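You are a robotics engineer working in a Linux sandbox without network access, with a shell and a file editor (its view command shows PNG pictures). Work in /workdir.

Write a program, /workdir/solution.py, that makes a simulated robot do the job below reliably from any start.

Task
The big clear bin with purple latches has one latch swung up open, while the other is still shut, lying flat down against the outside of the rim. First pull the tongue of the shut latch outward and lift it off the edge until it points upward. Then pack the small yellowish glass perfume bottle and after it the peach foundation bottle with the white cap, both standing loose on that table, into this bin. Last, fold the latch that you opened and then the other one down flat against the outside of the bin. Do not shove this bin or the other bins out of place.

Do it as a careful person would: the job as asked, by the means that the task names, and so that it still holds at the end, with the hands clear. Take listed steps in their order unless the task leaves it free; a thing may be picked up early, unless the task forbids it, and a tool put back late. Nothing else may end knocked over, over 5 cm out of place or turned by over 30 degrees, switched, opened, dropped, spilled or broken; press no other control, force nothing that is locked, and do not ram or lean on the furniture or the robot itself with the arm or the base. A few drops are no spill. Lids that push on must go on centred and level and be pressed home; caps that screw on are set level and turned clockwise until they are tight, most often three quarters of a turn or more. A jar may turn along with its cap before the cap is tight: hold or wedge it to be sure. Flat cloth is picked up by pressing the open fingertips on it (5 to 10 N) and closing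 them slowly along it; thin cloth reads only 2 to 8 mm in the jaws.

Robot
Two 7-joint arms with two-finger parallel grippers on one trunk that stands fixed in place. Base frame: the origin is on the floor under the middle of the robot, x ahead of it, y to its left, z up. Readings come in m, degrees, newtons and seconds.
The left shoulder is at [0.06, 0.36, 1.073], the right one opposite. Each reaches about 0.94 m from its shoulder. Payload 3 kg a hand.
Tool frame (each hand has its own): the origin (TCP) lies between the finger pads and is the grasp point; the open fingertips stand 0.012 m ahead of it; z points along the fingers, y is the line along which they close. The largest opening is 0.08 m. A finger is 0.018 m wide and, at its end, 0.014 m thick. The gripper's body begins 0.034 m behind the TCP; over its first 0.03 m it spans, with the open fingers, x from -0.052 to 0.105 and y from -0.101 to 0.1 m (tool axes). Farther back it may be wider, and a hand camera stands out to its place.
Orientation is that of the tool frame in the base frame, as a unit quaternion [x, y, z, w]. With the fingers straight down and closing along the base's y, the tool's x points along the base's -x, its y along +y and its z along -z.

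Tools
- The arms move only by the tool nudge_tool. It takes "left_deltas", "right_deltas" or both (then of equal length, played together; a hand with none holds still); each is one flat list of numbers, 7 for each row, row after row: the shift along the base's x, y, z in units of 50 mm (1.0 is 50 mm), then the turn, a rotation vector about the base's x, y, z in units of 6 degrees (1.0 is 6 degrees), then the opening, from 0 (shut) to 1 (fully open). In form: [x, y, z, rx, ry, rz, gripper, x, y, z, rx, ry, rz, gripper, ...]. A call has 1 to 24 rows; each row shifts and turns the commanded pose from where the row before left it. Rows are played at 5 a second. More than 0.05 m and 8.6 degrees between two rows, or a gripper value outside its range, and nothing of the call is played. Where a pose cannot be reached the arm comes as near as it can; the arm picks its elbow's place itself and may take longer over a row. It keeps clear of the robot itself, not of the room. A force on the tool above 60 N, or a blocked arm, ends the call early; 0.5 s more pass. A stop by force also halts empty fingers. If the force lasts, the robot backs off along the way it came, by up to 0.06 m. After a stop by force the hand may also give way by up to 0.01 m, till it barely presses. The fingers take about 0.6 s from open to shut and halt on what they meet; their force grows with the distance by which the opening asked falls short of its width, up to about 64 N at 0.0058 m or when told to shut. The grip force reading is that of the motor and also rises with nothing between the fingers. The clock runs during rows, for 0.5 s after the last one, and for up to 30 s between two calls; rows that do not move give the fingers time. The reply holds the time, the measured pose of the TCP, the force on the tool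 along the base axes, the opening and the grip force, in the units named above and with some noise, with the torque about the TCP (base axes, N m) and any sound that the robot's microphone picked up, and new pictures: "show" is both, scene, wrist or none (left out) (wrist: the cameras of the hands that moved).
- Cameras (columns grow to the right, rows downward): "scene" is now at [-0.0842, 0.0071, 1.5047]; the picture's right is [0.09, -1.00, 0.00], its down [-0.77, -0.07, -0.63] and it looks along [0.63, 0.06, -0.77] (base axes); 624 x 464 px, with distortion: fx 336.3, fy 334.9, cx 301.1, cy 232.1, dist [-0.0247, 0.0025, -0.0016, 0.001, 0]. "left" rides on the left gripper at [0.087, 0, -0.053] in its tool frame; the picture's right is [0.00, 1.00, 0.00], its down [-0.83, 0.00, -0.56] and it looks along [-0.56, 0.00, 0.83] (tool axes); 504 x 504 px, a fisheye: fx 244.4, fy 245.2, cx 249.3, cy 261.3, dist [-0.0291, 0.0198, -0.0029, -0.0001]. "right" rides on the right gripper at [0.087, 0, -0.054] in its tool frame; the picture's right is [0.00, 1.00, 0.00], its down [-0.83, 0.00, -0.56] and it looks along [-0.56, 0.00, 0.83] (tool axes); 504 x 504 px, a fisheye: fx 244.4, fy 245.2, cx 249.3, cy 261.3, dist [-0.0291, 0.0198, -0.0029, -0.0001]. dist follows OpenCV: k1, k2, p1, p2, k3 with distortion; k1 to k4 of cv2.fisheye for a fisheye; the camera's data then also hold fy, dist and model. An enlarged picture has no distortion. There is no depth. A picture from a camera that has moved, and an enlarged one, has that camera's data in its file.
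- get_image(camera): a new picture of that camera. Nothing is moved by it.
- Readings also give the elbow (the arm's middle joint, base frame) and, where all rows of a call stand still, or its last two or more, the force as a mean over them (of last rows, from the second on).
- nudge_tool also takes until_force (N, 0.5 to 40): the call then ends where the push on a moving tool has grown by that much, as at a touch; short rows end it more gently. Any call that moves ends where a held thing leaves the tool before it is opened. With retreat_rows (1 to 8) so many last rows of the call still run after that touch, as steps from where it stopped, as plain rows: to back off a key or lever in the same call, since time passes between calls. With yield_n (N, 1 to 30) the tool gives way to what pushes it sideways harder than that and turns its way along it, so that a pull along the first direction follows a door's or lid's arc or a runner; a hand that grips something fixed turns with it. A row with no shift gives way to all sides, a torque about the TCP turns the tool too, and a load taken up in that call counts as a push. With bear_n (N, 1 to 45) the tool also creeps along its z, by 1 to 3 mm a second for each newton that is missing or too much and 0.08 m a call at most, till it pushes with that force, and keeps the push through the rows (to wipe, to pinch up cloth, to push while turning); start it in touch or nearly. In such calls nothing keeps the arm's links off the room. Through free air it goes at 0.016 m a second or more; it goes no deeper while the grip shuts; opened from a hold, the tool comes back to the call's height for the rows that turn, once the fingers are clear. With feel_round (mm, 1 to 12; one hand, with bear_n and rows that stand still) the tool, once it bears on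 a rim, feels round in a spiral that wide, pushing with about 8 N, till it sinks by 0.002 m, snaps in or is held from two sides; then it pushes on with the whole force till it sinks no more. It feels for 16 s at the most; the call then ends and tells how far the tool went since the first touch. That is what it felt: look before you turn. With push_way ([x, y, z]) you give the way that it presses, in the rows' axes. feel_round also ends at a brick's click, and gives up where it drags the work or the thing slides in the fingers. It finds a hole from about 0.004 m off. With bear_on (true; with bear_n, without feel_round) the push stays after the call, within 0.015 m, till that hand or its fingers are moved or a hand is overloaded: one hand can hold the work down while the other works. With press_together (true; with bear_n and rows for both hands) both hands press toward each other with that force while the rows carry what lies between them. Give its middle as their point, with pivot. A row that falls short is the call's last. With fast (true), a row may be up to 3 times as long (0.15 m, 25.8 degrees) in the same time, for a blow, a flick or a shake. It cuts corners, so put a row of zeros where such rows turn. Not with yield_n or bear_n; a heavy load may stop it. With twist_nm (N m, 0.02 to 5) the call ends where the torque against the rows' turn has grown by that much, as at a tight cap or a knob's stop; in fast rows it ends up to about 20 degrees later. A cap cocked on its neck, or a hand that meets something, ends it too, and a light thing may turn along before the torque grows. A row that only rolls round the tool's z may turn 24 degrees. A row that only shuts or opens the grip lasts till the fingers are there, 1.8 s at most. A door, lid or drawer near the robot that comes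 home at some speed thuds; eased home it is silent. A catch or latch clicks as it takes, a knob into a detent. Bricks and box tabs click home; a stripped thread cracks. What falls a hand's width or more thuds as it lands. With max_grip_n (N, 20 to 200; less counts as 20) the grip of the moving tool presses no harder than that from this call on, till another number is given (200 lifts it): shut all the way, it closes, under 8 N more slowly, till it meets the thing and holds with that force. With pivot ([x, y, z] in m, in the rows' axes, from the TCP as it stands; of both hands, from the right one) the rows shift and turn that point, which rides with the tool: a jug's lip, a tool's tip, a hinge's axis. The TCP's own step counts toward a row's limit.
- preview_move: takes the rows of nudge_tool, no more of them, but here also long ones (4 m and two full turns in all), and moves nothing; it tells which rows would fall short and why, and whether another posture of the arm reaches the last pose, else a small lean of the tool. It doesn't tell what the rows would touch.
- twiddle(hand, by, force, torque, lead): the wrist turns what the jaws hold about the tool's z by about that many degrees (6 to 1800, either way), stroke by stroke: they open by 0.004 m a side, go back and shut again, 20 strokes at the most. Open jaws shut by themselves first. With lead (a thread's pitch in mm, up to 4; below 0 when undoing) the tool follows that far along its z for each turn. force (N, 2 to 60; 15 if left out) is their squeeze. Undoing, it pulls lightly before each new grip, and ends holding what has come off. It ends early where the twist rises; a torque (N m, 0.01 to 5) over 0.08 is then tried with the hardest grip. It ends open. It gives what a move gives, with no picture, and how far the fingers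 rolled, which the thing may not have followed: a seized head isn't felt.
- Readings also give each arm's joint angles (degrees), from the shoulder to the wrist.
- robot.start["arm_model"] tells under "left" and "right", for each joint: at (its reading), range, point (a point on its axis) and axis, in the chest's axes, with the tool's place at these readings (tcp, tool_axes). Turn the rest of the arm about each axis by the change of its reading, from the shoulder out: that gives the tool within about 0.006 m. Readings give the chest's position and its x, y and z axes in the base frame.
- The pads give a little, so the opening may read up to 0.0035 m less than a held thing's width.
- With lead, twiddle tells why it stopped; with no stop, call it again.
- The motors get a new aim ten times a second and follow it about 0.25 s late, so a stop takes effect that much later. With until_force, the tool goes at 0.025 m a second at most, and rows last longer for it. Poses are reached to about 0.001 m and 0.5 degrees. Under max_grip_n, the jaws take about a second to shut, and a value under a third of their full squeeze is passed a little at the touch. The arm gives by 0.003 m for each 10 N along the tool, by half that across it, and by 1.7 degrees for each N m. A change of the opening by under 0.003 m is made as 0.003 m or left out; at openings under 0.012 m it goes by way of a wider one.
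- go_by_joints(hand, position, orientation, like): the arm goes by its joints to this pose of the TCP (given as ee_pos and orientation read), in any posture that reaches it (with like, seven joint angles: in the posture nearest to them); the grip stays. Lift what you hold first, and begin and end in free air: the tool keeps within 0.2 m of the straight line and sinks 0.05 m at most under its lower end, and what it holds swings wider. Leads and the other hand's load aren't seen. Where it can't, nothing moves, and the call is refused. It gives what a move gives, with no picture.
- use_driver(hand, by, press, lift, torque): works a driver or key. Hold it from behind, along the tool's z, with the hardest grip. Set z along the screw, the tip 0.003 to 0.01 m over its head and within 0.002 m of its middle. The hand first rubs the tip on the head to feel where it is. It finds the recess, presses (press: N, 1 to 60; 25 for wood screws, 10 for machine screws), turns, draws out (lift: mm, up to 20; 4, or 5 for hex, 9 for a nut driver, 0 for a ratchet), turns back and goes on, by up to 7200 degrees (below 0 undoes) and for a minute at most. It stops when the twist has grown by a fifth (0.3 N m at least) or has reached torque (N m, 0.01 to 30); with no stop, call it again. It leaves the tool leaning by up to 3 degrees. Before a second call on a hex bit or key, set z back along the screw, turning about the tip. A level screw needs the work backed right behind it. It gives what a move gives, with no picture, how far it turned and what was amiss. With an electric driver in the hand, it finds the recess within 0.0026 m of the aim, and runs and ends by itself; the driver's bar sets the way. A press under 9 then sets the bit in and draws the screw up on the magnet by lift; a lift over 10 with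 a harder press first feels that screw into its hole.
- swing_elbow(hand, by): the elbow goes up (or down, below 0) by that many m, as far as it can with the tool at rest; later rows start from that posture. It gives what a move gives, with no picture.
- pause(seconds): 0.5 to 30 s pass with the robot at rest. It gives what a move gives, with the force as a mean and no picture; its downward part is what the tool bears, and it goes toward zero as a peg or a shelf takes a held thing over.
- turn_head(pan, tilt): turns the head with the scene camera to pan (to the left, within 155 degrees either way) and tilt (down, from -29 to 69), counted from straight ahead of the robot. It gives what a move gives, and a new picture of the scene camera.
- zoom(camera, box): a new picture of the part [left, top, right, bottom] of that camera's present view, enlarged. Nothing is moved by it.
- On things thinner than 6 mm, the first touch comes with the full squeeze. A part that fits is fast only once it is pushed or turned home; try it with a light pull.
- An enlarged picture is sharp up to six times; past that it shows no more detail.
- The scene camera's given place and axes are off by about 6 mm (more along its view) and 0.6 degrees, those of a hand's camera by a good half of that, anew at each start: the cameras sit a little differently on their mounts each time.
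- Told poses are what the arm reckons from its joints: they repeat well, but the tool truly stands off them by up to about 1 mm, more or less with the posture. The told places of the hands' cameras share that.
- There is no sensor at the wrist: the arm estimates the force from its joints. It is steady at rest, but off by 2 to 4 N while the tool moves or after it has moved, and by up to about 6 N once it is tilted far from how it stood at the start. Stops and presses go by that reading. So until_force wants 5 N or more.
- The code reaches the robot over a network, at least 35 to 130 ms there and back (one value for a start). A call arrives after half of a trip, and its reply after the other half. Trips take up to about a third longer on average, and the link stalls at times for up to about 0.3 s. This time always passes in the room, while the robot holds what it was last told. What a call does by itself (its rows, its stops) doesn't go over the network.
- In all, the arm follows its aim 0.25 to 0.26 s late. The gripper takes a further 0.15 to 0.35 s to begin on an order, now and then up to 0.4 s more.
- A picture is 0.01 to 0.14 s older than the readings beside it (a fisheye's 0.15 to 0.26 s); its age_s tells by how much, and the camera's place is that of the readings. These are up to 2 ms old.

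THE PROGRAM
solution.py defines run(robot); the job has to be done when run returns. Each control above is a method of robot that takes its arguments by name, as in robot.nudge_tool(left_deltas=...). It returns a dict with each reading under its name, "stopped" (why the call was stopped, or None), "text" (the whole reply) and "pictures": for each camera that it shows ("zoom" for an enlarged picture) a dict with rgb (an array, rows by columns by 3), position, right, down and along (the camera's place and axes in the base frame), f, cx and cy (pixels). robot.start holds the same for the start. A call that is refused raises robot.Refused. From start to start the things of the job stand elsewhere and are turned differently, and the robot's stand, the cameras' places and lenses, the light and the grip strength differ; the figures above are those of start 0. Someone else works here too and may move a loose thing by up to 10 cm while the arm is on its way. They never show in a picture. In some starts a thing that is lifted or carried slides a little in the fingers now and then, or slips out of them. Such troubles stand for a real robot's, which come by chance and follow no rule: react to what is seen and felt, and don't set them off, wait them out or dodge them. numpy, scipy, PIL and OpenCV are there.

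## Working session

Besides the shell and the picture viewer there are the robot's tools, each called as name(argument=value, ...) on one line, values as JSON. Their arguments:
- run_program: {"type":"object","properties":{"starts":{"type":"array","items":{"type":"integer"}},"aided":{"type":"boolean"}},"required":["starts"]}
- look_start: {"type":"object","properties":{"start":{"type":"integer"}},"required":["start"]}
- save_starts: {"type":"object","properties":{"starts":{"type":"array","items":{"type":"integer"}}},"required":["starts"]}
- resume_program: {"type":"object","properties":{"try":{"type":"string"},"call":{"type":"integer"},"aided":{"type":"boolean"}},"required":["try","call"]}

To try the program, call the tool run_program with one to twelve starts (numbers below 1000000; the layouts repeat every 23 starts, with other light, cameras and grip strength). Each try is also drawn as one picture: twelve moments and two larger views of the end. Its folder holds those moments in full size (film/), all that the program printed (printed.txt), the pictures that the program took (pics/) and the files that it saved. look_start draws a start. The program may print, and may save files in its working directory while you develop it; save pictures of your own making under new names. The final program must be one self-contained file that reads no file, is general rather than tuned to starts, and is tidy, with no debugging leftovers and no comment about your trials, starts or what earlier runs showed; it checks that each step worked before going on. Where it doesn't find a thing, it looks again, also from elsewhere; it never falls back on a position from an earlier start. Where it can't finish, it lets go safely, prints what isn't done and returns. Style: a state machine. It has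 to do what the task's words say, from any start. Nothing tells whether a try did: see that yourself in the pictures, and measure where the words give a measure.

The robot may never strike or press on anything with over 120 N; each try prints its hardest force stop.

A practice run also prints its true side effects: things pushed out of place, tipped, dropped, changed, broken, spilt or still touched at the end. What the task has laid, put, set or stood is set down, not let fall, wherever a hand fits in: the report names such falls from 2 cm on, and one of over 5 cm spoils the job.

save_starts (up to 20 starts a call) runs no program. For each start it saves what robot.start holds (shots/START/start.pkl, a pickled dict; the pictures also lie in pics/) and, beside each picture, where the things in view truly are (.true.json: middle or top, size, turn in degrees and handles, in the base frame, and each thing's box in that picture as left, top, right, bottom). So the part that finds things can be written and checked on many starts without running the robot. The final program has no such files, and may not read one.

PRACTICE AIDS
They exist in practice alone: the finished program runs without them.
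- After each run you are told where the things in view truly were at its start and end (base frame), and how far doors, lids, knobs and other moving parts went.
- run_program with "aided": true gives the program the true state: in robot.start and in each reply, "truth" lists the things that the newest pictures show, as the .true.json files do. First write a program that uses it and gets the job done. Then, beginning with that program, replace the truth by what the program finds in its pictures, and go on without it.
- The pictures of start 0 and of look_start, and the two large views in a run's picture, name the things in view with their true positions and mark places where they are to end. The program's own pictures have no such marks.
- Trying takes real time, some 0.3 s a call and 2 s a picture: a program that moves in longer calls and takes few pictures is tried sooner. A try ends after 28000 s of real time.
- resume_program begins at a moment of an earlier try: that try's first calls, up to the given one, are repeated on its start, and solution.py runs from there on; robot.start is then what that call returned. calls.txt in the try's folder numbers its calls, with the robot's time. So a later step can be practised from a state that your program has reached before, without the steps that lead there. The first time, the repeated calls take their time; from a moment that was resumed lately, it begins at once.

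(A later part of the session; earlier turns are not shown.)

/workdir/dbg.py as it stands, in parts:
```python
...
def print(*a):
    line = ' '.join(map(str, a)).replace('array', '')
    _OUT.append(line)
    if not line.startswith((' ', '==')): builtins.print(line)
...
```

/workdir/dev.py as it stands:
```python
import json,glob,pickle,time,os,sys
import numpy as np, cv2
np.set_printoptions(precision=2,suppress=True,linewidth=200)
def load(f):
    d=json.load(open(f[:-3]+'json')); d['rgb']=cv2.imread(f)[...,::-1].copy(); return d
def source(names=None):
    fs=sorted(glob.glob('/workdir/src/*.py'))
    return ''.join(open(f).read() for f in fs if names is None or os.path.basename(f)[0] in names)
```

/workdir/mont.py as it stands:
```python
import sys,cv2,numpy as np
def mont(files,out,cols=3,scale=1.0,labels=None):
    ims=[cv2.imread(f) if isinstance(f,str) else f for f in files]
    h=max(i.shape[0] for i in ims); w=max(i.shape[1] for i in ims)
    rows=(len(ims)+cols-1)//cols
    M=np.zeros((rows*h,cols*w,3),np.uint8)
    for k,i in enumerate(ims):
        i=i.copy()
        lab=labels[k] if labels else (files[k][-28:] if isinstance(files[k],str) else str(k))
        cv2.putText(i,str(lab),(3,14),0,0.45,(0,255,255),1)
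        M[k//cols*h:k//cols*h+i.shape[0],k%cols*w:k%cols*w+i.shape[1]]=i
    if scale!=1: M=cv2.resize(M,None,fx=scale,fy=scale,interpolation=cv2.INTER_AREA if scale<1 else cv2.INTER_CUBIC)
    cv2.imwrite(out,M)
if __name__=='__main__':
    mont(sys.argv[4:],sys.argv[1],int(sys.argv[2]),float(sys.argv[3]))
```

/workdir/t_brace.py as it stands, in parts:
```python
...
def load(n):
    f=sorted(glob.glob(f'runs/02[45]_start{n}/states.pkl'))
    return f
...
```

```bash
cd /workdir && sed -n 330,600p src/j_job.py; cat src/e_bin.py
```

```text
    def come_down_to(self, arm, pose):
        """Bring the hand down beside a latch, feeling for anything in the way."""
        above = raised(pose, self.over_table(HOVER_HEIGHT))
        arm.opening = MAX_OPENING
        arm.arrive(*arm.route(above, above[0][2]))
        arm.arrive(pose, step=0.005, until_force=12)

    def pull_tongue(self):
        """Lever the tongue out of its catch, the way a bottle opener works.

        The back of the outer pad hooks the tongue's end, and the hand tilts till its palm bears on the hinge.
        So the catch's force stays within the hand, and the bin is not dragged along when the hand rolls outward.
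        """
        arm = self.opening_arm()
        latch = self.remeasure(arm, 0)
        for tilt in (12, 13, 14):
            outside, behind, hooked = (latch.finger_at(*step) for step in HOOK_IN)
            clamped = swung(hooked, latch.tongue(TONGUE_LENGTH), np.cross(hooked[1][:, 2], latch.ahead), tilt)
            pulled, eased = (swung(pose, latch.hinge, np.cross(latch.out, UP), 20) for pose in (clamped, hooked))
            self.come_down_to(arm, outside)
            try:
                arm.go(behind, hooked, step=0.004, swing=3, settle=1)
                arm.go(clamped, swing=1, settle=2)
                arm.go(pulled, eased, swing=2)
            finally:
                arm.follow([latch.finger_at(-6, *HOOK_IN[0][1:]), outside], step=0.004, swing=3)
            latch = self.remeasure(arm, 0)
            if latch.angle >= SHUT_ANGLE:
                return State.LIFT_TONGUE
        raise Trouble('the tongue does not come out of its catch')

    def lift_tongue(self):
        """Swing the loose tongue up with one finger."""
        arm = self.opening_arm()
        latch = self.bin.latch(0)
        for _ in range(3):
            first = max(angle for angle in SWEEP_UP if angle < latch.angle - 20)
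            path = [latch.finger_at(*point, SWEEP_DIP) for angle, point in SWEEP_UP.items() if angle >= first]
            self.come_down_to(arm, shifted(path[0], 0.035 * latch.out))
            arm.go(*path, step=0.004, settle=1)
            arm.go(shifted(arm.aim, 0.03 * latch.out), step=0.01)
            latch = self.remeasure(arm, 0)
            if latch.angle > OPEN_ANGLE:
                self.opened = True
                return self.next_step()
        raise Trouble(f'the latch only opened to {latch.angle:.0f} degrees')

    def latch_to_fold(self):
        """The latch whose turn it is, measured anew, and the arm that saw it."""
        latch = self.bin.latch(self.folded)
        arm = self.best_arm((latch.hinge, latch.hand(90)))
        return self.remeasure(arm, self.folded), arm

    def note_folded(self, latch):
        if latch.angle >= SHUT_ANGLE:
            raise Trouble(f'the latch still stands off by {latch.angle:.0f} degrees')
        self.folded += 1
        return self.next_step()

    def fold_latch(self):
        latch, arm = self.latch_to_fold()
        if latch.angle >= SHUT_ANGLE:
            self.fold_down(arm, latch)
            latch, _ = self.latch_to_fold()
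        return State.PRESS_HOME if SHUT_ANGLE <= latch.angle < HANGING_ANGLE else self.note_folded(latch)

    def fold_down(self, arm, latch):
        """Push the tongue out and down with one finger, then squeeze it home against the wall."""
        for along in (0, 0.015, 0.03):
            at = latch.nearer(along)
            above = at.finger_at(SWEEP_DOWN[0][0], 45, 90, FOLD_OPENING)
            path = [at.finger_at(*point, 90, FOLD_OPENING) for point in SWEEP_DOWN]
            if arm.reaches(above, *path, raised(path[-1], above[0][2])):
                break
        arm.opening = FOLD_OPENING
        arm.arrive(*arm.route(above, above[0][2]))
        arm.arrive(path[0], step=0.012)
        arm.go(*path[1:], step=0.004, settle=1)
        for opening in (0.027, 0.021, 0.015, 0):
            arm.jaws(opening, max_grip_n=55)
        arm.jaws(FOLD_OPENING)
        arm.go(raised(arm.aim, above[0][2]), step=0.02)

    def press_home(self):
        """Where the catch is too stiff for the jaws, one arm pushes the tongue and the other backs the bin."""
        latch = self.bin.latch(self.folded)
        other_end = Latch(latch.at(-HINGE_SPAN, 0), -latch.out, 0.0)
        presser, backer = self.arms if latch.out[1] > 0 else self.arms[::-1]
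        poses = {backer: self.push_pose(backer, other_end, BACK_FROM, (0.064, 0.09)),
                 presser: self.push_pose(presser, latch, PRESS_FROM, (0.03,))}
        self.use(backer)
        for arm, pose in poses.items():
            self.come_down_to(arm, pose)
        outward = PRESS_TRAVELS[self.troubles[State.PRESS_HOME]] * latch.out
        shift_together(self.robot, {presser: -outward, backer: outward})
        shift_together(self.robot, {presser: outward, backer: -outward})
        for arm in self.arms:
            arm.arrive(raised(arm.aim, self.over_table(HOVER_HEIGHT)), step=0.02)
        return self.note_folded(self.latch_to_fold()[0])

    @staticmethod
    def push_pose(arm, latch, point, alongs):
        """A pose from which to push on an end of the bin, leaned no more than the arm's reach calls for."""
        for lean, along in product((0, 12, 24, 34), alongs):
            at = latch.nearer(along)
            pose = swung(at.finger_at(*point, PRESS_DIP), at.at(0, point[1] * MM), np.cross(at.ahead, UP), lean)
            if arm.reaches(pose):
                return pose
        raise Trouble(f'the {arm.side} hand does not reach its end of the bin')

    # ------------------------------------------------------------ the bottles

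    def pick(self):
        """Take the next bottle; or the other one, to set it aside, if it may be what is in the way."""
        kind = self.to_pack()[0]
        bottle = self.look_closely(kind)
        move = self.choose_move(bottle, pack=True)
        for other in list(self.loose.values()):
            if move is None and other.kind is not kind and np.linalg.norm(other.middle - bottle.middle) < 0.15:
                bottle = self.look_closely(other.kind)
                move = self.choose_move(bottle, pack=False)
        if move is None:
            if self.loose[kind].standing:
                raise Trouble(f'no hand has a way to take the {kind.name}')
            return State.RAKE

        arm = self.use(move.grip.arm)
        arm.opening = move.grip.opening
        self.approach(arm, lifted(move.grasp, APPROACH))
        self.confirm_place(arm, bottle)
        self.feel_to(arm, move.grasp)
        arm.jaws(0, max_grip_n=35)
        self.move = move
        self.carry([lifted(arm.aim, 0.02)], step=0.008)
        return State.STOW if self.bin.covers(move.result.middle) else State.SET_ASIDE

    def look_closely(self, kind):
        near = level(self.loose[kind].middle) + self.over_table(0) * UP
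        arm = self.best_arm((near + 0.2 * self.bin.latch(0).out, hand_down(self.bin.axes[:, 0])))
        for distance, slope, swings in ((0.31, 38, (-35, 0, 35)), (0.34, 25, (50, 15, -15, -50))):
            views = self.look_at(arm, near + 0.04 * UP, distance, slope, swings)
            for view in views:
                self.table.add(view)
            bottle, sure = find_bottle(views, kind, grid(near, 0.15, 0.005).reshape(-1, 3))
            if sure > SURE:
                self.loose[kind] = bottle
                return bottle
        raise Trouble(f'the {kind.name} is not where it was seen')

    def choose_move(self, bottle, pack):
        """The best move that the robot says it can make, or None."""
        planner = self.planner(bottle.kind)
        for move in islice(planner.moves(bottle, pack), 90):
            arm = self.use(move.grip.arm)
            way = [*self.way_to(arm, lifted(move.grasp, APPROACH)), move.grasp]
            if arm.can_follow(way):
                if arm.can_follow([*way, *planner.carry(move.grip, move.grasp, move.target), move.target]):
                    return move
        return None

    def way_to(self, arm, pose):
        return arm.route(pose, self.over_table(HOVER_HEIGHT + 0.02))

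    def approach(self, arm, pose):
        arm.go(*self.way_to(arm, pose)[:-1])
        self.feel_to(arm, pose, step=0.025)

    def feel_to(self, arm, pose, step=0.005):
        if not arm.follow([pose], step=step, settle=2, until_force=9):
            self.blocked.append(arm.pose)
            raise arm.stoppage()

    def rake(self):
        """Draw a lying bottle that no hand can take out into the open."""
        kind = self.to_pack()[0]
        bottle = self.loose[kind]
        for stroke in self.planner(kind).strokes(bottle)[:30]:
            arm, end = self.use(stroke.arm), shifted(stroke.start, STROKE * stroke.back)
            if arm.can_follow([*self.way_to(arm, stroke.entry), stroke.start, end]):
                break
        else:
            raise Trouble(f'no hand gets at the {kind.name}')
        arm.opening = 0.0
        self.approach(arm, stroke.entry)
        arm.follow([raised(stroke.start, stroke.entry[0][2])], step=0.004, until_force=6)
        if not arm.follow([lifted(arm.aim, stroke.start[0][2] - arm.aim[0][2])], step=0.003, until_force=5):
            arm.follow([lifted(arm.aim, -0.002)])
        arm.follow([shifted(arm.aim, STROKE * stroke.back)], step=0.004, until_force=25)
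        arm.go(lifted(arm.aim, 0.04), step=0.015)
        if np.linalg.norm(self.look_closely(kind).middle - bottle.middle) < 0.003:
            self.blocked.append(stroke.entry)
            raise Trouble(f'the {kind.name} does not come along')
        return State.PICK

    def confirm_place(self, arm, bottle):
        """Glance at the bottle from over it; not twice, if a closer look has shown it to be where it was."""
        if any(np.linalg.norm(bottle.middle - place) < 0.006 for place in self.doubted):
            return
        view = self.table.view(arm.look())
        near = grid(level(bottle.middle) + self.over_table(0) * UP, 0.045, 0.003).reshape(-1, 3)
        seen, sure = find_bottle([view], bottle.kind, near, standing=[bottle.standing])
        if sure < 0.15 or np.linalg.norm(np.cross(seen.middle - bottle.middle, bottle.axis)) > 0.01:
            self.doubted.append(bottle.middle)
            raise Trouble(f'the {bottle.kind.name} seems to have moved')

    def check_held(self):
        """Tell by the jaws whether the bottle is still in them, once they have had the time to close."""
        grip = self.move.grip
        arm, kind = grip.arm, grip.kind
        if 'left the tool' in (arm.reply['stopped'] or ''):
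            arm.jaws(0)
        if abs(arm.width - 2 * kind.radius) > 0.012:
            self.let_go()
            raise Trouble(f'the {kind.name} is not in the fingers')

    def carry(self, poses, step=0.025, **options):
        arm = self.move.grip.arm
        self.check_held()
        arrived = arm.follow(poses, step=step, swing=6, settle=2, **options)
        arm.aim, stoppage = arm.pose, arm.stoppage()
        self.check_held()
        if not arrived:
            raise stoppage

    def set_down(self, pose):
        """Carry the held bottle to a pose and lower it till it rests, which takes two touches at one height."""
        grip = self.move.grip
        arm, last = grip.arm, np.inf
        *across, above = self.planner(grip.kind).carry(grip, arm.aim, pose)
        self.carry(across)
        self.carry([above], until_force=15)
        for _ in range(5):
            touched = not arm.follow([lifted(pose, -0.02)], step=0.003, until_force=5)
            self.check_held()
            if not touched:
                raise Trouble('there is nothing under the bottle')
            if last - arm.pose[0][2] < 0.002:
                break
            last = arm.pose[0][2]
        if last > pose[0][2] + SLIDE:
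            raise Trouble('something is in the way of the bottle')
        self.let_go()

    def let_go(self):
        move, self.move = self.move, None
        arm, kind = move.grip.arm, move.grip.kind
        if self.bin.covers(arm.pose[0], 0.02):
            self.unseen_in_bin[kind] = Bottle(kind, level(arm.pose[0]) + self.bin_spots[0][2] * UP, UP)
        arm.jaws(arm.width + 0.008)
        arm.jaws(move.grip.opening)
        arm.follow([arm.drawn_in(lifted(arm.aim, 0.04))], step=0.015)

    def set_aside(self):
        bottle = self.move.result
        self.set_down(self.move.target)
        self.loose[bottle.kind] = bottle
        return State.PICK

    def stow(self):
        kind = self.move.grip.kind
        self.set_down(self.move.target)
        del self.loose[kind]
        return State.CHECK_PACKED

    def check_packed(self):
        return self.next_step() if self.is_in_bin(self.to_pack()[0]) else State.SURVEY_TABLE


def run(robot):
    Job(robot).run()


# ---------------------------------------------------------------- room for the hand

class Bin:
    """The big bin, placed by its latches: first the one that was shut, then the other."""

    def __init__(self, latches):
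        self.latches = list(latches)

    @property
    def centre(self):
        """The middle of its floor, on the table."""
        return (self.latches[0].hinge + self.latches[1].hinge) / 2 - HINGE_HEIGHT * UP

    @property
    def axes(self):
        along = unit(level(self.latches[1].hinge - self.latches[0].hinge))
        return np.column_stack([np.cross(along, UP), along, UP])

    def latch(self, index):
        """A latch, lined up with the bin's length."""
        return replace(self.latches[index], out=self.axes[:, 1] * (1 if index else -1))

    def gap(self, points):
        """How far points are outside its rim, seen from above."""
        return (np.abs((points - self.centre) @ self.axes[:, :2]) - BIN_HALF).max(-1)

    def covers(self, points, margin=0.0):
        return self.gap(points) < margin

    def obstacles(self):
        """Points on the walls, outside and inside, and on the latches."""
        square = np.linspace(-1, 1, 40)
        outline = np.array([(s, t)[::order] for s in square for t in (-1, 1) for order in (1, -1)])
        rings = [np.column_stack([outline * (BIN_HALF - inset), np.full(len(outline), RIM_HEIGHT - depth)])
                 for depth in np.arange(0, 0.17, 0.02) for inset in (0, RIM_WIDTH + 0.06 * depth)]
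        tongues = [latch.tongue(radius) + along * latch.ahead for latch in self.latches
                   for radius in (0, TONGUE_LENGTH) for along in np.linspace(-1, 1, 10) * LATCH_HALF_WIDTH]
        return np.vstack([self.centre + np.vstack(rings) @ self.axes.T, tongues])


def bottle_obstacles(bottle):
    frame = np.linalg.svd(bottle.axis[None])[2]
    ring = bottle.kind.radius * heading(np.arange(0, 360, 45))[:, :2] @ frame[1:]
    return np.vstack([bottle.base + height * bottle.axis + ring for height in np.linspace(0, bottle.kind.height, 8)])


def hand_boxes():
    """The hand, opened for a bottle, as boxes in the tool's axes: from and to along x, y and z."""
    gap = BOTTLE_OPENING / 2
    boxes = [(-0.025, 0.025, -0.102, 0.102, -0.11, -0.034),     # body
             (-0.052, 0.105, -0.035, 0.035, -0.085, -0.046),    # camera and its counterweight
             (-0.05, 0.05, -0.095, 0.095, -0.15, -0.107),       # flange
             (-0.11, 0.11, -0.11, 0.11, -0.28, -0.148)]         # wrist
    for sign in (-1, 1):
        boxes += [(-0.01, 0.01, *sorted([sign * gap, sign * (gap + 0.015)]), -0.01, FINGERTIP),
                  (-0.012, 0.012, *sorted([sign * gap, sign * (gap + 0.03)]), -0.034, -0.01)]
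    return np.reshape(boxes, (-1, 3, 2))


def clearance(pose, points):
    """How far the hand at a pose is from the nearest of the points; below 0 if one is inside it."""
    place, axes = pose
    local, boxes = (points - place) @ axes, hand_boxes()
    local = local[((local > boxes.min((0, 2)) - 0.03) & (local < boxes.max((0, 2)) + 0.03)).all(1)]
    beyond = np.abs(local[:, None] - boxes.mean(2)) - np.ptp(boxes, axis=2) / 2
    distances = np.linalg.norm(np.maximum(beyond, 0), axis=2) + np.minimum(beyond.max(2), 0)
    return distances.min(initial=0.03)
```

```bash
cd /workdir && cat dbg.py hz.py ed.py; ls runs/052_start500068 | head -20; grep -n -i "block\|stop\|==\|PICK\|SET_ASIDE\|STOW\|RAKE" runs/052_start500068/trace.txt | cut -c1-220 | head -120
```

```text
# ---- development tracing
import pickle, time as _time
np.set_printoptions(precision=3, suppress=True, linewidth=200)
_LOG = []; _STATES = []
def _trace():
    def wrap(name):
        f = getattr(Job, name)
        def g(self, *a, **k):
            print('==', name, 't=%.0f' % max(m.reply['t'] for m in self.arms))
            if name in ('pick', 'set_aside', 'stow', 'rake'):
                _STATES.append((name, [(l.hinge, l.out, l.angle) for l in self.bin.latches], self.table.around, self.table.bare.copy(), self.bin_spots,
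                                {k.name: (b.base, b.axis) for k, b in self.loose.items()}, {k.name: (b.base, b.axis) for k, b in self.packed.items()}))
            return f(self, *a, **k)
        setattr(Job, name, g)
    for s in State:
        if hasattr(Job, s.name.lower()): wrap(s.name.lower())
    fb = find_bottle
    def find_bottle_(views, kind, places, on_table=True, standing=(True, False)):
        b, sure = fb(views, kind, places, on_table, standing)
        print('   find', kind.name[:4], len(views), None if b is None else (int(b.standing), b.middle), '%.2f' % sure, [((b.middle - t['centre']) * 1000).round(0) for t in views[-1].picture.data[0]['truth'] if kind.name in t['name'] and b is not None])
        _LOG.append(('find', kind.name, [v.picture.data for v in views], places[[0, -1]], on_table, None if b is None else (b.base, b.axis), sure, views[0].known))
        return b, sure
    globals()['find_bottle'] = find_bottle_
    pi = Picture.__init__
    def pinit(self, data, mount=np.zeros(6)):
        pi(self, data, mount); self.data = ({k: v for k, v in data.items() if k != 'rgb'}, mount, cv2.imencode('.png', data['rgb'])[1])
    Picture.__init__ = pinit
    ti = TableView.__init__
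    def tinit(self, picture, points):
        ti(self, picture, points); self.known = points[::3].astype(np.float32)
    TableView.__init__ = tinit
    def look_(self):
        r = self.robot.get_image(camera=self.side); data = dict(r['pictures'][self.side])
        data['truth'] = [t for t in r.get('truth', []) if 'bottle' in t['name'] or 'latch' in t['name'] or 'cream' in t['name']]
        data['pose'] = self.pose
        return Picture(data) if self.mount is None else Picture(data, self.mount)
    Arm.look = look_
    ml = measure_latch
    def ml_(pictures, *a):
        L, m = ml(pictures, *a); print('   latch', len(pictures), L.hinge, '%.1f' % L.angle, [(((L.hinge - t['pivot']) * 1000).round(1), t['now']) for t in pictures[-1].data[0]['truth'] if 'pivot' in t and np.linalg.norm(L.hinge - t['pivot']) < 0.1]); return L, m
    globals()['measure_latch'] = ml_
    fp = find_latch_pair
    def fp_(P):
        r = fp(P); print('   pair', len(P), [l.hinge for l in r]); return r
    globals()['find_latch_pair'] = fp_
    fc = find_cartons
    def fc_(*a):
        r = fc(*a); print('   cartons', r); return r
    globals()['find_cartons'] = fc_
    fo = Arm.follow
    def fo_(self, poses, **k):
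        r = fo(self, poses, **k)
        if not r or 'max_grip_n' in k or k.get('until_force',99)<11 or k.get('swing')==1 or 'ound' in self.reply['text']:
            t = self.reply['text']
            print('   ', self.side, r, self.pose[0], 'to', poses[-1][0], 'lean %.0f' % np.degrees(np.arccos(np.clip(-self.pose[1][2, 2], -1, 1))), 'w %.1f' % (self.width * 1000), np.array(self.reply[self.side + '_force']), 'tq %.2f g %.0f' % (np.linalg.norm(self.reply[self.side + '_ft_torque']), self.reply[self.side + '_grip_force']), str(self.reply['stopped']).replace('the force on the tool changed by as much as was asked', 'touch')[:130], t[t.find('ound') - 1:][:50].split('\n')[0] if 'ound' in t else '')
        return r
    Arm.follow = fo_
    cf = Arm.can_follow
    def cf_(self, poses):
        r = cf(self, poses)
        if not r: print('    cannot', self.side, poses[-1][0], [round(self.spare_reach(p), 3) for p in poses])
        return r
    Arm.can_follow = cf_
_trace()
import builtins
_OUT = []
def print(*a):
    line = ' '.join(map(str, a)).replace('array', '')
    _OUT.append(line)
    if not line.startswith((' ', '==')): builtins.print(line)
def run(robot):
    try: Job(robot).run()
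    finally:
        pickle.dump(({k: v if k != 'pictures' else {c: {'position': p['position']} for c, p in v.items()} for k, v in robot.start.items()}, _STATES), open('states.pkl', 'wb')); pickle.dump(_LOG, open('log.pkl', 'wb')); open('trace.txt', 'w').write('\n'.join(_OUT) + '\n')
from dev import *
from mont import mont
exec(source())
class Fake:
    Refused=type('Refused',(Exception,),{})
    def preview_move(self,**k): return {'text':''}
def run_of(s): return f'runs/024_start{s}' if s<35 else f'runs/025_start{s}'
def job_of(run,i=0):
    start,states=pickle.load(open(run+'/states.pkl','rb'))
    r=Fake(); r.start=start; j=Job(r)
    name,L,around,bare,cartons,loose,packed=states[i]
    K={k.name:k for k in (PERFUME,FOUNDATION)}
    j.bin=Bin([Latch(*l) for l in L]); j.table=TableMap(around); j.table.bare=bare; j.bin_spots=sorted(cartons,key=lambda c:-c@j.bin.latch(0).ahead) if len(cartons)<3 else cartons; j.opened=True
    j.loose={K[k]:Bottle(K[k],*b) for k,b in loose.items()}; j.packed={K[k]:Bottle(K[k],*b) for k,b in packed.items()}
    return j
def map_image(j,x0=0.35,x1=1.05,y0=-0.6,y1=0.3,k=500,mask=None):
    xs=np.arange(x1,x0,-1/k); ys=np.arange(y1,y0,-1/k)
    c=j.table.cells[0,0]; I=np.clip(np.round((xs-c[0])/j.table.CELL).astype(int),0,len(j.table.bare)-1); J=np.clip(np.round((ys-c[1])/j.table.CELL).astype(int),0,len(j.table.bare)-1)
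    col=np.zeros(j.table.bare.shape+(3,),np.uint8); col[:]=(0,160,160); col[j.table.bare>0]=(70,70,70); col[(j.table.clutter() if mask is None else mask)>0]=(60,60,200)
    im=np.ascontiguousarray(col[I][:,J])
    px=lambda p:(int((y1-p[1])*k),int((x1-p[0])*k))
    for b in list(j.loose.values())+list(j.packed.values()): cv2.line(im,px(b.base),px(b.base+b.axis*b.kind.height),(0,255,0) if b.kind is PERFUME else (200,200,255),int(0.036*k))
    cv2.polylines(im,[np.array([px(j.bin.centre+j.bin.axes[:,:2]@(BIN_HALF*s)) for s in [(1,1),(1,-1),(-1,-1),(-1,1)]])],True,(255,255,0),1)
    return im,px
if __name__=='__main__':
    S=list(map(int,sys.argv[1:]))
    mont([map_image(job_of(run_of(s),1))[0] for s in S],'v/a.png',3,1.0,S)
def sub(path, old, new, count=1):
    path = path if '/' in path or path in ('dbg.py',) else [f for f in __import__('glob').glob('/workdir/src/*.py') if f.split('/')[-1][0] == path][0]
    s = open(path).read()
    assert s.count(old) >= 1, ('missing', old[:60])
    assert count is None or s.count(old) == count, ('count', s.count(old), old[:60])
    open(path, 'w').write(s.replace(old, new))
def between(path, start, end, new):
    path = [f for f in __import__('glob').glob('/workdir/src/*.py') if f.split('/')[-1][0] == path][0]
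    s = open(path).read(); i = s.index(start); j = len(s) if end is None else s.index(end, i)
    open(path, 'w').write(s[:i] + new + s[j:])
calls.txt
film
film.png
log.pkl
pics
printed.txt
solution.py
states.pkl
trace.txt
1:== find_bin t=0
8:== pull_tongue t=74
12:== lift_tongue t=112
14:== find_cartons t=137
16:== survey_table t=144
19:== pick t=153
25:== stow t=183
26:    right False [ 0.707 -0.292  0.873] to [ 0.707 -0.292  0.846] lean 0 w 33.8 [ 1.2 -0.2  0.3] tq 0.23 g 33 stopped in row 17 (right hand): touch; the commanded pose now lies on the row's line, as far along as the to
27:    right False [ 0.707 -0.292  0.873] to [ 0.707 -0.292  0.846] lean 0 w 33.8 [ 1.3 -0.3  0.3] tq 0.21 g 32 stopped in row 3 (right hand): touch; the commanded pose now lies on the row's line, as far along as the too
28:== check_packed t=206
33:== find_cartons t=215
35:== survey_table t=223
37:== pick t=233
43:== stow t=261
44:    right False [ 0.251 -0.697  0.958] to [ 0.669 -0.232  1.089] lean 0 w 21.0 [0.2 0.3 0. ] tq 0.17 g 0 stopped in row 4 (right hand): the held thing left the tool; the commanded pose is now the measured one 
45:STOW: the foundation bottle is not in the fingers
46:== find_bin t=268
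49:== find_cartons t=288
51:== survey_table t=294
53:== pick t=305
57:    right False [ 0.212 -0.734  0.821] to [ 0.211 -0.734  0.768] lean 20 w 60.0 [ 1.7 -0.5  3.7] tq 0.35 g 0 stopped in row 2 (right hand): touch; the commanded pose now lies on the row's line, as far along as the too
58:PICK: the right hand did not get through: stopped in row 2 (right hand): the force on the tool changed by as much as was asked; the commanded pose now lies on the row's line, as far along as the tool got
59:== survey_table t=334
61:== pick t=346
63:== rake t=357
66:    right False [ 0.204 -0.781  0.798] to [ 0.203 -0.781  0.771] lean 20 w 0.0 [-0.2 -0.7  1.2] tq 0.38 g 38 stopped in row 3 (right hand): touch; the commanded pose now lies on the row's line, as far along as the too
68:== pick t=392
74:== set_aside t=425
75:    right False [ 0.319 -0.64   0.88 ] to [ 0.446 -0.579  0.899] lean 33 w 21.1 [ 0.5 -0.4 -1.3] tq 0.27 g 0 stopped in row 19 (right hand): the held thing left the tool; the commanded pose is now the measured one 
76:SET_ASIDE: the foundation bottle is not in the fingers
77:== survey_table t=436
80:== pick t=445
86:== set_aside t=476
87:    right False [ 0.348 -0.656  0.85 ] to [ 0.406 -0.679  0.849] lean 0 w 23.7 [-0.2  0.4 -0.2] tq 0.19 g 0 stopped in row 15 (right hand): the held thing left the tool; the commanded pose is now the measured one 
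88:SET_ASIDE: the foundation bottle is not in the fingers
89:== survey_table t=486
92:== pick t=495
98:== set_aside t=525
99:    right False [ 0.406 -0.679  0.769] to [ 0.406 -0.679  0.749] lean 0 w 33.3 [ 0.3  0.9 -1.4] tq 0.16 g 31 stopped in row 19 (right hand): touch; the commanded pose now lies on the row's line, as far along as the to
100:    right False [ 0.406 -0.679  0.768] to [ 0.406 -0.679  0.749] lean 0 w 33.3 [ 0.3  0.1 -0.1] tq 0.25 g 31 stopped in row 2 (right hand): touch; the commanded pose now lies on the row's line, as far along as the to
101:== pick t=544
105:    right False [ 0.395 -0.647  0.809] to [ 0.393 -0.646  0.768] lean 45 w 60.0 [ 0.2 -0.1  0.3] tq 0.43 g 0 stopped in row 5 (right hand): the arm was blocked (forearm on something outside); the commanded pose is no
106:PICK: the right hand did not get through: stopped in row 5 (right hand): the arm was blocked (forearm on something outside); the commanded pose is now the measured one
107:== survey_table t=575
110:== pick t=588
119:== set_aside t=620
120:    right False [ 0.406 -0.679  0.769] to [ 0.406 -0.679  0.749] lean 0 w 33.3 [ 0.4  0.3 -0.4] tq 0.18 g 33 stopped in row 19 (right hand): touch; the commanded pose now lies on the row's line, as far along as the t
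121:    right False [ 0.406 -0.679  0.769] to [ 0.406 -0.679  0.749] lean 0 w 33.3 [0.5 0.1 0.4] tq 0.28 g 32 stopped in row 2 (right hand): touch; the commanded pose now lies on the row's line, as far along as the tool 
122:== pick t=634
131:== set_aside t=671
132:    right False [ 0.406 -0.679  0.769] to [ 0.406 -0.679  0.749] lean 0 w 33.3 [-0.5  0.1 -0.5] tq 0.09 g 31 stopped in row 19 (right hand): touch; the commanded pose now lies on the row's line, as far along as the t
133:    right False [ 0.406 -0.679  0.769] to [ 0.406 -0.679  0.749] lean 0 w 33.3 [-0.3  0.  -0.5] tq 0.06 g 31 stopped in row 2 (right hand): touch; the commanded pose now lies on the row's line, as far along as the to
134:== pick t=684
143:== set_aside t=722
144:    right False [ 0.407 -0.679  0.77 ] to [ 0.406 -0.679  0.749] lean 0 w 33.3 [-0.4 -0.1 -1.3] tq 0.13 g 30 stopped in row 19 (right hand): touch; the commanded pose now lies on the row's line, as far along as the t
145:    right False [ 0.407 -0.68   0.77 ] to [ 0.406 -0.679  0.749] lean 0 w 33.3 [-0.7  0.  -1.3] tq 0.16 g 31 stopped in row 2 (right hand): touch; the commanded pose now lies on the row's line, as far along as the to
146:== pick t=735
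155:== set_aside t=772
156:    right False [ 0.406 -0.68   0.769] to [ 0.406 -0.679  0.749] lean 0 w 33.3 [ 0.8 -0.5  0.1] tq 0.33 g 31 stopped in row 19 (right hand): touch; the commanded pose now lies on the row's line, as far along as the t
157:    right False [ 0.406 -0.68   0.769] to [ 0.406 -0.679  0.749] lean 0 w 33.3 [ 0.6 -0.2 -1.6] tq 0.23 g 31 stopped in row 2 (right hand): touch; the commanded pose now lies on the row's line, as far along as the to
158:== pick t=786
167:== set_aside t=823
168:    right False [ 0.407 -0.679  0.769] to [ 0.406 -0.679  0.749] lean 0 w 33.3 [1.  0.3 0.6] tq 0.18 g 31 stopped in row 19 (right hand): touch; the commanded pose now lies on the row's line, as far along as the tool
169:    right False [ 0.407 -0.679  0.769] to [ 0.406 -0.679  0.749] lean 0 w 33.3 [0.6 1.1 1.6] tq 0.26 g 31 stopped in row 2 (right hand): touch; the commanded pose now lies on the row's line, as far along as the tool 
170:== pick t=836
179:== set_aside t=873
180:    right False [ 0.427 -0.559  0.769] to [ 0.426 -0.559  0.749] lean 0 w 33.3 [ 1.4  0.3 -1.9] tq 0.26 g 30 stopped in row 19 (right hand): touch; the commanded pose now lies on the row's line, as far along as the t
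181:    right False [ 0.427 -0.559  0.769] to [ 0.426 -0.559  0.749] lean 0 w 33.3 [0.5 1.1 4.8] tq 0.62 g 31 stopped in row 2 (right hand): touch; the commanded pose now lies on the row's line, as far along as the tool 
182:== pick t=887
188:== set_aside t=924
189:    right False [ 0.447 -0.579  0.848] to [ 0.446 -0.579  0.829] lean 45 w 33.4 [ 0.9 -0.5  1.3] tq 0.43 g 31 stopped in row 20 (right hand): touch; the commanded pose now lies on the row's line, as far along as the 
190:    right False [ 0.446 -0.579  0.848] to [ 0.446 -0.579  0.829] lean 45 w 33.4 [ 1.4 -0.4  1. ] tq 0.44 g 30 stopped in row 2 (right hand): touch; the commanded pose now lies on the row's line, as far along as the t
191:== pick t=944
197:== stow t=970
198:    right False [ 0.669 -0.232  0.901] to [ 0.67  -0.232  0.881] lean 0 w 33.4 [ 0.9 -0.7 -0.3] tq 0.33 g 31 stopped in row 20 (right hand): touch; the commanded pose now lies on the row's line, as far along as the t
199:    right False [ 0.669 -0.232  0.901] to [ 0.67  -0.232  0.881] lean 0 w 33.4 [ 1.2 -0.8  0.8] tq 0.38 g 31 stopped in row 3 (right hand): touch; the commanded pose now lies on the row's line, as far along as the to
200:== check_packed t=993
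205:== fold_latch t=1002
212:== fold_latch t=1041
```

```bash
cd /workdir && sed -n 92,135p runs/052_start500068/trace.txt | cut -c1-200; sed -n 170,190p runs/052_start500068/trace.txt | cut -c1-200; grep -n "forearm" runs/*/trace.txt runs/*/printed.txt | cut -c1-200 | head -20; awk 'NR<4' runs/052_start500068/calls.txt | cut -c1-300
```

```text
== pick t=495
   find foun 3 (0, ([ 0.343, -0.655,  0.766])) 0.62 [([ 2., -4.,  0.])]
    right True [ 0.343 -0.654  0.819] to [ 0.343 -0.655  0.818] lean 0 w 60.0 [ 0.2 -0.2  0.4] tq 0.27 g 0 None 
   find foun 1 (0, ([ 0.339, -0.651,  0.766])) 0.29 [([-2.,  0.,  0.])]
    right True [ 0.344 -0.655  0.768] to [ 0.343 -0.655  0.768] lean 0 w 60.0 [-0.2  0.2  0.5] tq 0.20 g 0 None 
    right True [ 0.343 -0.655  0.768] to [ 0.343 -0.655  0.768] lean 0 w 33.3 [-0.2  0.7  0.9] tq 0.19 g 31 None 
== set_aside t=525
    right False [ 0.406 -0.679  0.769] to [ 0.406 -0.679  0.749] lean 0 w 33.3 [ 0.3  0.9 -1.4] tq 0.16 g 31 stopped in row 19 (right hand): touch; the commanded pose now lies on the row's line, as fa
    right False [ 0.406 -0.679  0.768] to [ 0.406 -0.679  0.749] lean 0 w 33.3 [ 0.3  0.1 -0.1] tq 0.25 g 31 stopped in row 2 (right hand): touch; the commanded pose now lies on the row's line, as far
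== pick t=544
   find foun 3 (0, ([ 0.406, -0.685,  0.766])) 0.76 [([-1., -2.,  0.])]
    right True [ 0.393 -0.646  0.821] to [ 0.393 -0.646  0.818] lean 45 w 60.0 [ 0.6 -0.7  0.6] tq 0.52 g 0 None 
   find foun 1 (0, ([ 0.407, -0.68 ,  0.766])) 0.60 [([0., 3., 0.])]
    right False [ 0.395 -0.647  0.809] to [ 0.393 -0.646  0.768] lean 45 w 60.0 [ 0.2 -0.1  0.3] tq 0.43 g 0 stopped in row 5 (right hand): the arm was blocked (forearm on something outside); the comm
PICK: the right hand did not get through: stopped in row 5 (right hand): the arm was blocked (forearm on something outside); the commanded pose is now the measured one
== survey_table t=575
    cannot right [ 0.137 -0.439  1.152] [np.float64(0.448)]
   find foun 2 (0, ([ 0.407, -0.687,  0.767])) 0.65 [([-0., -4.,  1.])]
== pick t=588
   find foun 3 (0, ([ 0.406, -0.684,  0.766])) 0.80 [([-1., -1.,  0.])]
    cannot right [ 0.392 -0.645  0.768] [np.float64(0.402), np.float64(0.359), np.float64(0.488), np.float64(0.434), np.float64(0.402)]
    cannot right [ 0.392 -0.645  0.768] [np.float64(0.402), np.float64(0.359), np.float64(0.488), np.float64(0.434), np.float64(0.402)]
    cannot right [ 0.392 -0.645  0.768] [np.float64(0.402), np.float64(0.359), np.float64(0.488), np.float64(0.434), np.float64(0.402)]
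    right True [ 0.406 -0.684  0.818] to [ 0.406 -0.684  0.818] lean 0 w 60.0 [ 0.1 -0.7  0.6] tq 0.18 g 0 None 
   find foun 1 (0, ([ 0.403, -0.668,  0.766])) 0.30 [([-4., 15.,  0.])]
    right True [ 0.406 -0.684  0.768] to [ 0.406 -0.684  0.768] lean 0 w 60.0 [0.1 0.  1.1] tq 0.25 g 0 None 
    right True [ 0.406 -0.685  0.768] to [ 0.406 -0.684  0.768] lean 0 w 33.3 [ 0.5 -0.2  0.6] tq 0.30 g 32 None 
== set_aside t=620
    right False [ 0.406 -0.679  0.769] to [ 0.406 -0.679  0.749] lean 0 w 33.3 [ 0.4  0.3 -0.4] tq 0.18 g 33 stopped in row 19 (right hand): touch; the commanded pose now lies on the row's line, as fa
    right False [ 0.406 -0.679  0.769] to [ 0.406 -0.679  0.749] lean 0 w 33.3 [0.5 0.1 0.4] tq 0.28 g 32 stopped in row 2 (right hand): touch; the commanded pose now lies on the row's line, as far al
== pick t=634
   find foun 3 (0, ([ 0.404, -0.679,  0.766])) 0.77 [([-1., -1.,  0.])]
    cannot right [ 0.392 -0.64   0.768] [np.float64(0.407), np.float64(0.363), np.float64(0.491), np.float64(0.438), np.float64(0.406)]
    cannot right [ 0.392 -0.64   0.768] [np.float64(0.407), np.float64(0.363), np.float64(0.491), np.float64(0.438), np.float64(0.406)]
    cannot right [ 0.392 -0.64   0.768] [np.float64(0.407), np.float64(0.363), np.float64(0.491), np.float64(0.438), np.float64(0.406)]
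    right True [ 0.405 -0.68   0.819] to [ 0.404 -0.679  0.818] lean 0 w 60.0 [0.2 0.5 0.1] tq 0.23 g 0 None 
   find foun 1 (0, ([ 0.402, -0.664,  0.766])) 0.30 [([-3., 14.,  0.])]
    right True [ 0.406 -0.68   0.769] to [ 0.404 -0.679  0.768] lean 0 w 60.0 [1.7 0.3 0.2] tq 0.17 g 0 None 
    right True [ 0.406 -0.68   0.769] to [ 0.404 -0.679  0.768] lean 0 w 33.3 [1.7 0.1 0.3] tq 0.20 g 31 None 
== set_aside t=671
    right False [ 0.406 -0.679  0.769] to [ 0.406 -0.679  0.749] lean 0 w 33.3 [-0.5  0.1 -0.5] tq 0.09 g 31 stopped in row 19 (right hand): touch; the commanded pose now lies on the row's line, as fa
    right False [ 0.406 -0.679  0.769] to [ 0.406 -0.679  0.749] lean 0 w 33.3 [-0.3  0.  -0.5] tq 0.06 g 31 stopped in row 2 (right hand): touch; the commanded pose now lies on the row's line, as far
== pick t=684
   find foun 3 (0, ([ 0.404, -0.678,  0.766])) 0.79 [([-1., -1.,  0.])]
== pick t=836
   find foun 3 (0, ([ 0.405, -0.68 ,  0.766])) 0.80 [([-1., -1.,  0.])]
    cannot right [ 0.393 -0.641  0.768] [np.float64(0.406), np.float64(0.363), np.float64(0.491), np.float64(0.437), np.float64(0.405)]
    cannot right [ 0.393 -0.641  0.768] [np.float64(0.406), np.float64(0.363), np.float64(0.491), np.float64(0.437), np.float64(0.405)]
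    cannot right [ 0.393 -0.641  0.768] [np.float64(0.406), np.float64(0.363), np.float64(0.491), np.float64(0.437), np.float64(0.405)]
    right True [ 0.405 -0.68   0.819] to [ 0.405 -0.68   0.818] lean 0 w 60.3 [ 0.7 -0.2  0.6] tq 0.26 g 0 None 
   find foun 1 (0, ([ 0.403, -0.664,  0.766])) 0.30 [([-3., 15.,  0.])]
    right True [ 0.405 -0.68   0.769] to [ 0.405 -0.68   0.768] lean 0 w 60.3 [ 0.9 -0.5  0.2] tq 0.31 g 0 None 
    right True [ 0.405 -0.68   0.769] to [ 0.405 -0.68   0.768] lean 0 w 33.3 [ 0.9 -0.4  0.1] tq 0.32 g 31 None 
== set_aside t=873
    right False [ 0.427 -0.559  0.769] to [ 0.426 -0.559  0.749] lean 0 w 33.3 [ 1.4  0.3 -1.9] tq 0.26 g 30 stopped in row 19 (right hand): touch; the commanded pose now lies on the row's line, as fa
    right False [ 0.427 -0.559  0.769] to [ 0.426 -0.559  0.749] lean 0 w 33.3 [0.5 1.1 4.8] tq 0.62 g 31 stopped in row 2 (right hand): touch; the commanded pose now lies on the row's line, as far al
== pick t=887
   find foun 3 (0, ([ 0.426, -0.56 ,  0.766])) 0.64 [([-1., -1.,  0.])]
    right True [ 0.406 -0.525  0.819] to [ 0.405 -0.525  0.818] lean 45 w 60.0 [0.5 0.8 0.8] tq 0.33 g 0 None 
   find foun 1 (0, ([ 0.427, -0.558,  0.766])) 0.82 [([0., 1., 0.])]
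    right True [ 0.405 -0.525  0.769] to [ 0.405 -0.525  0.768] lean 45 w 60.0 [0.6 0.4 0.2] tq 0.38 g 0 None 
    right True [ 0.405 -0.525  0.769] to [ 0.405 -0.525  0.768] lean 45 w 33.4 [0.7 0.6 0.1] tq 0.35 g 31 None 
== set_aside t=924
    right False [ 0.447 -0.579  0.848] to [ 0.446 -0.579  0.829] lean 45 w 33.4 [ 0.9 -0.5  1.3] tq 0.43 g 31 stopped in row 20 (right hand): touch; the commanded pose now lies on the row's line, as f
    right False [ 0.446 -0.579  0.848] to [ 0.446 -0.579  0.829] lean 45 w 33.4 [ 1.4 -0.4  1. ] tq 0.44 g 30 stopped in row 2 (right hand): touch; the commanded pose now lies on the row's line, as fa
runs/052_start500068/trace.txt:105:    right False [ 0.395 -0.647  0.809] to [ 0.393 -0.646  0.768] lean 45 w 60.0 [ 0.2 -0.1  0.3] tq 0.43 g 0 stopped in row 5 (right hand): the arm was blocked (fore
runs/052_start500068/trace.txt:106:PICK: the right hand did not get through: stopped in row 5 (right hand): the arm was blocked (forearm on something outside); the commanded pose is now the measured o
runs/052_start500068/printed.txt:6:PICK: the right hand did not get through: stopped in row 5 (right hand): the arm was blocked (forearm on something outside); the commanded pose is now the measured o
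1 1.8 s nudge_tool
2 1.8 s preview_move
3 2.5 s nudge_tool
```

```bash
cd /workdir && cat t_mc.py; cat t_plan.py | head -40; python3 - <<'E'
import pickle, numpy as np
s,st=pickle.load(open('runs/052_start500068/states.pkl','rb'))
np.set_printoptions(precision=3,suppress=True)
m=s['arm_model']['right']
for k,v in m.items(): print(k, np.array(v) if not isinstance(v,str) else v)
print(s['chest position'])
E
```

```text
from t_plan import *
def swing_ok(self,poses):
    return self.reaches(*poses) and all(-112<self.swing_of(p)<215 for p in poses)
Arm.can_follow=swing_ok
def play2(j,k):
    out=[]
    for _ in range(9):
        b=j.loose[k]; m=j.choose_move(b,True)
        if m is None and not b.standing:
            S=j.planner(k).strokes(b)
            if not S: return False,out+['FAIL']
            s=S[0]; al=(s.start[0]-b.middle)@b.axis; be=-(s.start[0]-b.middle)@s.back
            out.append('RAKE%s b%.0f a%.0f g%.0f'%(s.arm.side[0],be*1000,al*1000,1000*j.planner(k).room(s.arm,s.entry)[1]))
            d=0.06 if be>0.01 else 0.015
            if abs(al)<0.01: j.loose[k]=Bottle(k,b.base+d*s.back,b.axis)
            else:
                ax=unit(b.axis+np.sign(al)*s.back*d/0.07); j.loose[k]=Bottle(k,b.middle+0.4*d*s.back-ax*k.height/2,ax)
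            continue
        if m is None: return False,out+['FAIL']
        out.append(describe(j,m,[m.grasp,m.grasp]))
        if j.bin.covers(m.result.middle): return True,out
        j.loose[k]=m.result
    return False,out+['LOOP']
def one(i):
    rng=np.random.default_rng(i); s=23+i%23
    j=job_of(run_of(s),1 if s<35 and s!=28 else 0); k=(PERFUME,FOUNDATION)[i//23%2]; j.loose={}
    P=j.planner(k); L=j.bin.latch(0)
    while True:
        mid=L.at(rng.uniform(0,float(sys.argv[2])),-HINGE_HEIGHT)+rng.uniform(-0.16,0.2)*L.ahead; ax=heading(rng.uniform(0,360))
        if sys.argv[1]=='stand':
            b=Bottle(k,mid,UP); pts=mid[None]
        else:
            b=Bottle(k,mid+k.radius*UP-ax*k.height/2,ax); pts=np.array([b.base,b.base+ax*k.height])
        near=j.bin.gap(pts)<0.05
        if (j.bin.gap(pts)>(0.02 if b.standing else -0.005)).all() and (j.table.at(j.table.room(),pts+0.04*near[:,None]*L.out)>(0.035 if b.standing else 0.01)).all(): break
    j.loose[k]=b; t=time.time(); ok,out=play2(j,k)
    return ok,len(out),'%d L%d %s out %.0f ahead %.0f ang %.0f xy %s %.0fs '%(i,s-23,k.name[:4],1000*(mid-L.hinge)@L.out,1000*(mid-L.hinge)@L.ahead,bearing(ax)-bearing(L.ahead),np.round(mid[:2],2),time.time()-t)+' | '.join(out),time.time()-t
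if __name__=='__main__':
    with mp.Pool(2) as P: R=P.map(one,range(int(sys.argv[3])),1)
    print(sum(r[0] for r in R),len(R),Counter(r[1] for r in R),'rakes',sum('RAKE' in r[2] for r in R),'max time %.0f'%max(r[3] for r in R)); print('\n'.join(r[2][:230] for r in R if not r[0]))
    open('/tmp/mc.txt','w').write('\n'.join(r[2] for r in R))
from hz import *
import multiprocessing as mp
def describe(j,m,way):
    g=m.grip; tilt=np.degrees(np.arcsin(m.grasp[1][2,1])); P=j.planner(g.kind); r=P.room(g.arm,m.grasp)
    return '%s%s a%.0f l%d r%.0f s%.0f g%.0f/%.0f h%.0f>%s'%(g.arm.side[0].upper(),'_^_'[g.points+1] if g.points else '',g.along*1000,g.lean,tilt,g.arm.swing_of(m.grasp),r[0]*1000,r[1]*1000,1000*(way[1][0][2]-j.bin.centre[2]),'bin%d'%np.argmin([np.linalg.norm(m.result.base-s) for s in j.bin_spots]) if j.bin.covers(m.result.middle) else '%.0f'%(1000*((m.result.middle-j.bin.latch(0).hinge)@j.bin.latch(0).out)))
def play(j):
    out=[]
    for _ in range(9):
        if not j.to_pack(): return True,out
        k=j.to_pack()[0]; m=j.choose_move(j.loose[k],True)
        if m is None and k is PERFUME and np.linalg.norm(j.loose[k].middle-j.loose[FOUNDATION].middle)<0.15: k=FOUNDATION; m=j.choose_move(j.loose[k],False); out.append('OTHER')
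        if m is None: return False,out+['FAIL '+k.name]
        out.append(describe(j,m,j.planner(k).carry(m.grip,m.grasp,m.target)))
        if j.bin.covers(m.result.middle): j.packed[k]=m.result; del j.loose[k]
        else: j.loose[k]=m.result
    return False,out
Job.use=lambda self,arm:arm
def one(s):
    j=job_of(run_of(s),1 if s<35 and s!=28 else 0); t=time.time(); ok,out=play(j); return '%d %.1fs '%(s-23,time.time()-t)+' | '.join(out)
if __name__=='__main__':
    with mp.Pool(2) as P: print('\n'.join(P.map(one,range(23,46))))
at [-16.3  -45.54  -5.07 139.18  -3.63  86.22 -19.63]
range [[-164.  164.]
 [ -99.   99.]
 [-164.  164.]
 [   6.  174.]
 [-164.  164.]
 [ -33.  179.]
 [-209.  119.]]
point [[ 0.06  -0.36   0.   ]
 [ 0.06  -0.36   0.   ]
 [-0.157 -0.297  0.221]
 [-0.103 -0.32   0.28 ]
 [ 0.261 -0.455  0.337]
 [ 0.261 -0.455  0.337]
 [ 0.344 -0.485  0.23 ]]
axis [[ 0.     0.     1.   ]
 [ 0.281  0.96   0.   ]
 [-0.685  0.2    0.7  ]
 [ 0.339  0.939  0.063]
 [ 0.94  -0.335 -0.065]
 [ 0.336  0.942 -0.   ]
 [ 0.001 -0.    -1.   ]]
slides [False False False False False False False]
tcp [ 0.344 -0.485  0.13 ]
tool_axes [[-1.    -0.    -0.001]
 [-0.     1.    -0.   ]
 [ 0.001 -0.    -1.   ]]
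[-0.0002, -0.0002, 1.073]
```

```bash
cd /workdir && awk '$2>540 && $2<580' runs/052_start500068/calls.txt | tr '\n' ';'; cat probe.py | head -30; ls runs/052_start500068/film
```

```text
434 541.3 s nudge_tool;435 542.8 s nudge_tool;436 544.0 s nudge_tool;437 544.0 s preview_move;438 546.4 s nudge_tool;439 552.1 s nudge_tool;440 553.6 s nudge_tool;441 553.7 s get_image;442 553.7 s preview_move;443 555.3 s nudge_tool;444 556.4 s nudge_tool;445 556.4 s get_image;446 556.5 s preview_move;447 558.0 s nudge_tool;448 559.2 s nudge_tool;449 559.2 s get_image;450 560.0 s preview_move;451 560.1 s preview_move;452 564.4 s nudge_tool;453 573.0 s nudge_tool;454 573.0 s get_image;455 574.6 s nudge_tool;456 574.7 s preview_move;457 576.8 s nudge_tool;
def _next(self): return State.FIND_CARTONS
Job.next_step = _next
def _pick(self):
    bottle = self.look_closely(PERFUME); P = self.planner(PERFUME); arm = self.use(self.arms[1])
    rank = P.grasps(bottle); rank = rank[0] + rank[1]
    todo = [(i, g, p) for i, (g, p) in enumerate(rank) if g.arm is arm and (i < 12 or g.along > 0.08 and g.lean == 0 and abs(p[1][2, 1]) < 0.05)]
    todo.sort(key=lambda t: arm.swing_of(t[2]))
    for i, g, p in todo:
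        if not arm.can_follow([*self.way_to(arm, lifted(p, APPROACH)), p]): print('rank', i, 'cannot'); continue
        arm.opening = g.opening
        try: self.approach(arm, lifted(p, APPROACH))
        except Trouble: print('rank', i, 'approach blocked'); continue
        ok = arm.follow([p], step=0.005, settle=2, until_force=9)
        print('rank', i, 'a%.0f l%d r%.0f s%.0f' % (g.along * 1000, g.lean, np.degrees(np.arcsin(p[1][2, 1])), arm.swing_of(p)), ok, (1000 * (arm.pose[0] - p[0])).round(0), 'rb %.0f' % (1000 * P.room_behind_fingers(p)))
        arm.follow([lifted(arm.aim, 0.05)], step=0.015)
    return State.DONE
Job.pick = _pick
00_0s.png
01_36s.png
02_79s.png
03_118s.png
04_169s.png
05_238s.png
06_370s.png
07_521s.png
08_649s.png
09_765s.png
10_944s.png
11_1085s.png
```

```bash
cd /workdir && cp solution.py solution_clean_v7.py && cat > solution.py <<'E'
import numpy as np
def run(robot):
    def show(tag, r):
        print(tag, 't', r['t'], 'pos', r['right_ee_pos'], 'elbow', r['right_elbow'], 'joints', r['right_joint angles'], 'stopped', r.get('stopped'))
    show('start', robot.start)
    for by in (0.3, 0.3):
        r = robot.swing_elbow(hand='right', by=by)
        show('swung', r); print(r['text'][:400])
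    r = robot.nudge_tool(right_deltas=[0,0,-0.1,0,0,0,0.75]*10, until_force=9)
    show('down', r)
E
```

```text
(no output)
```

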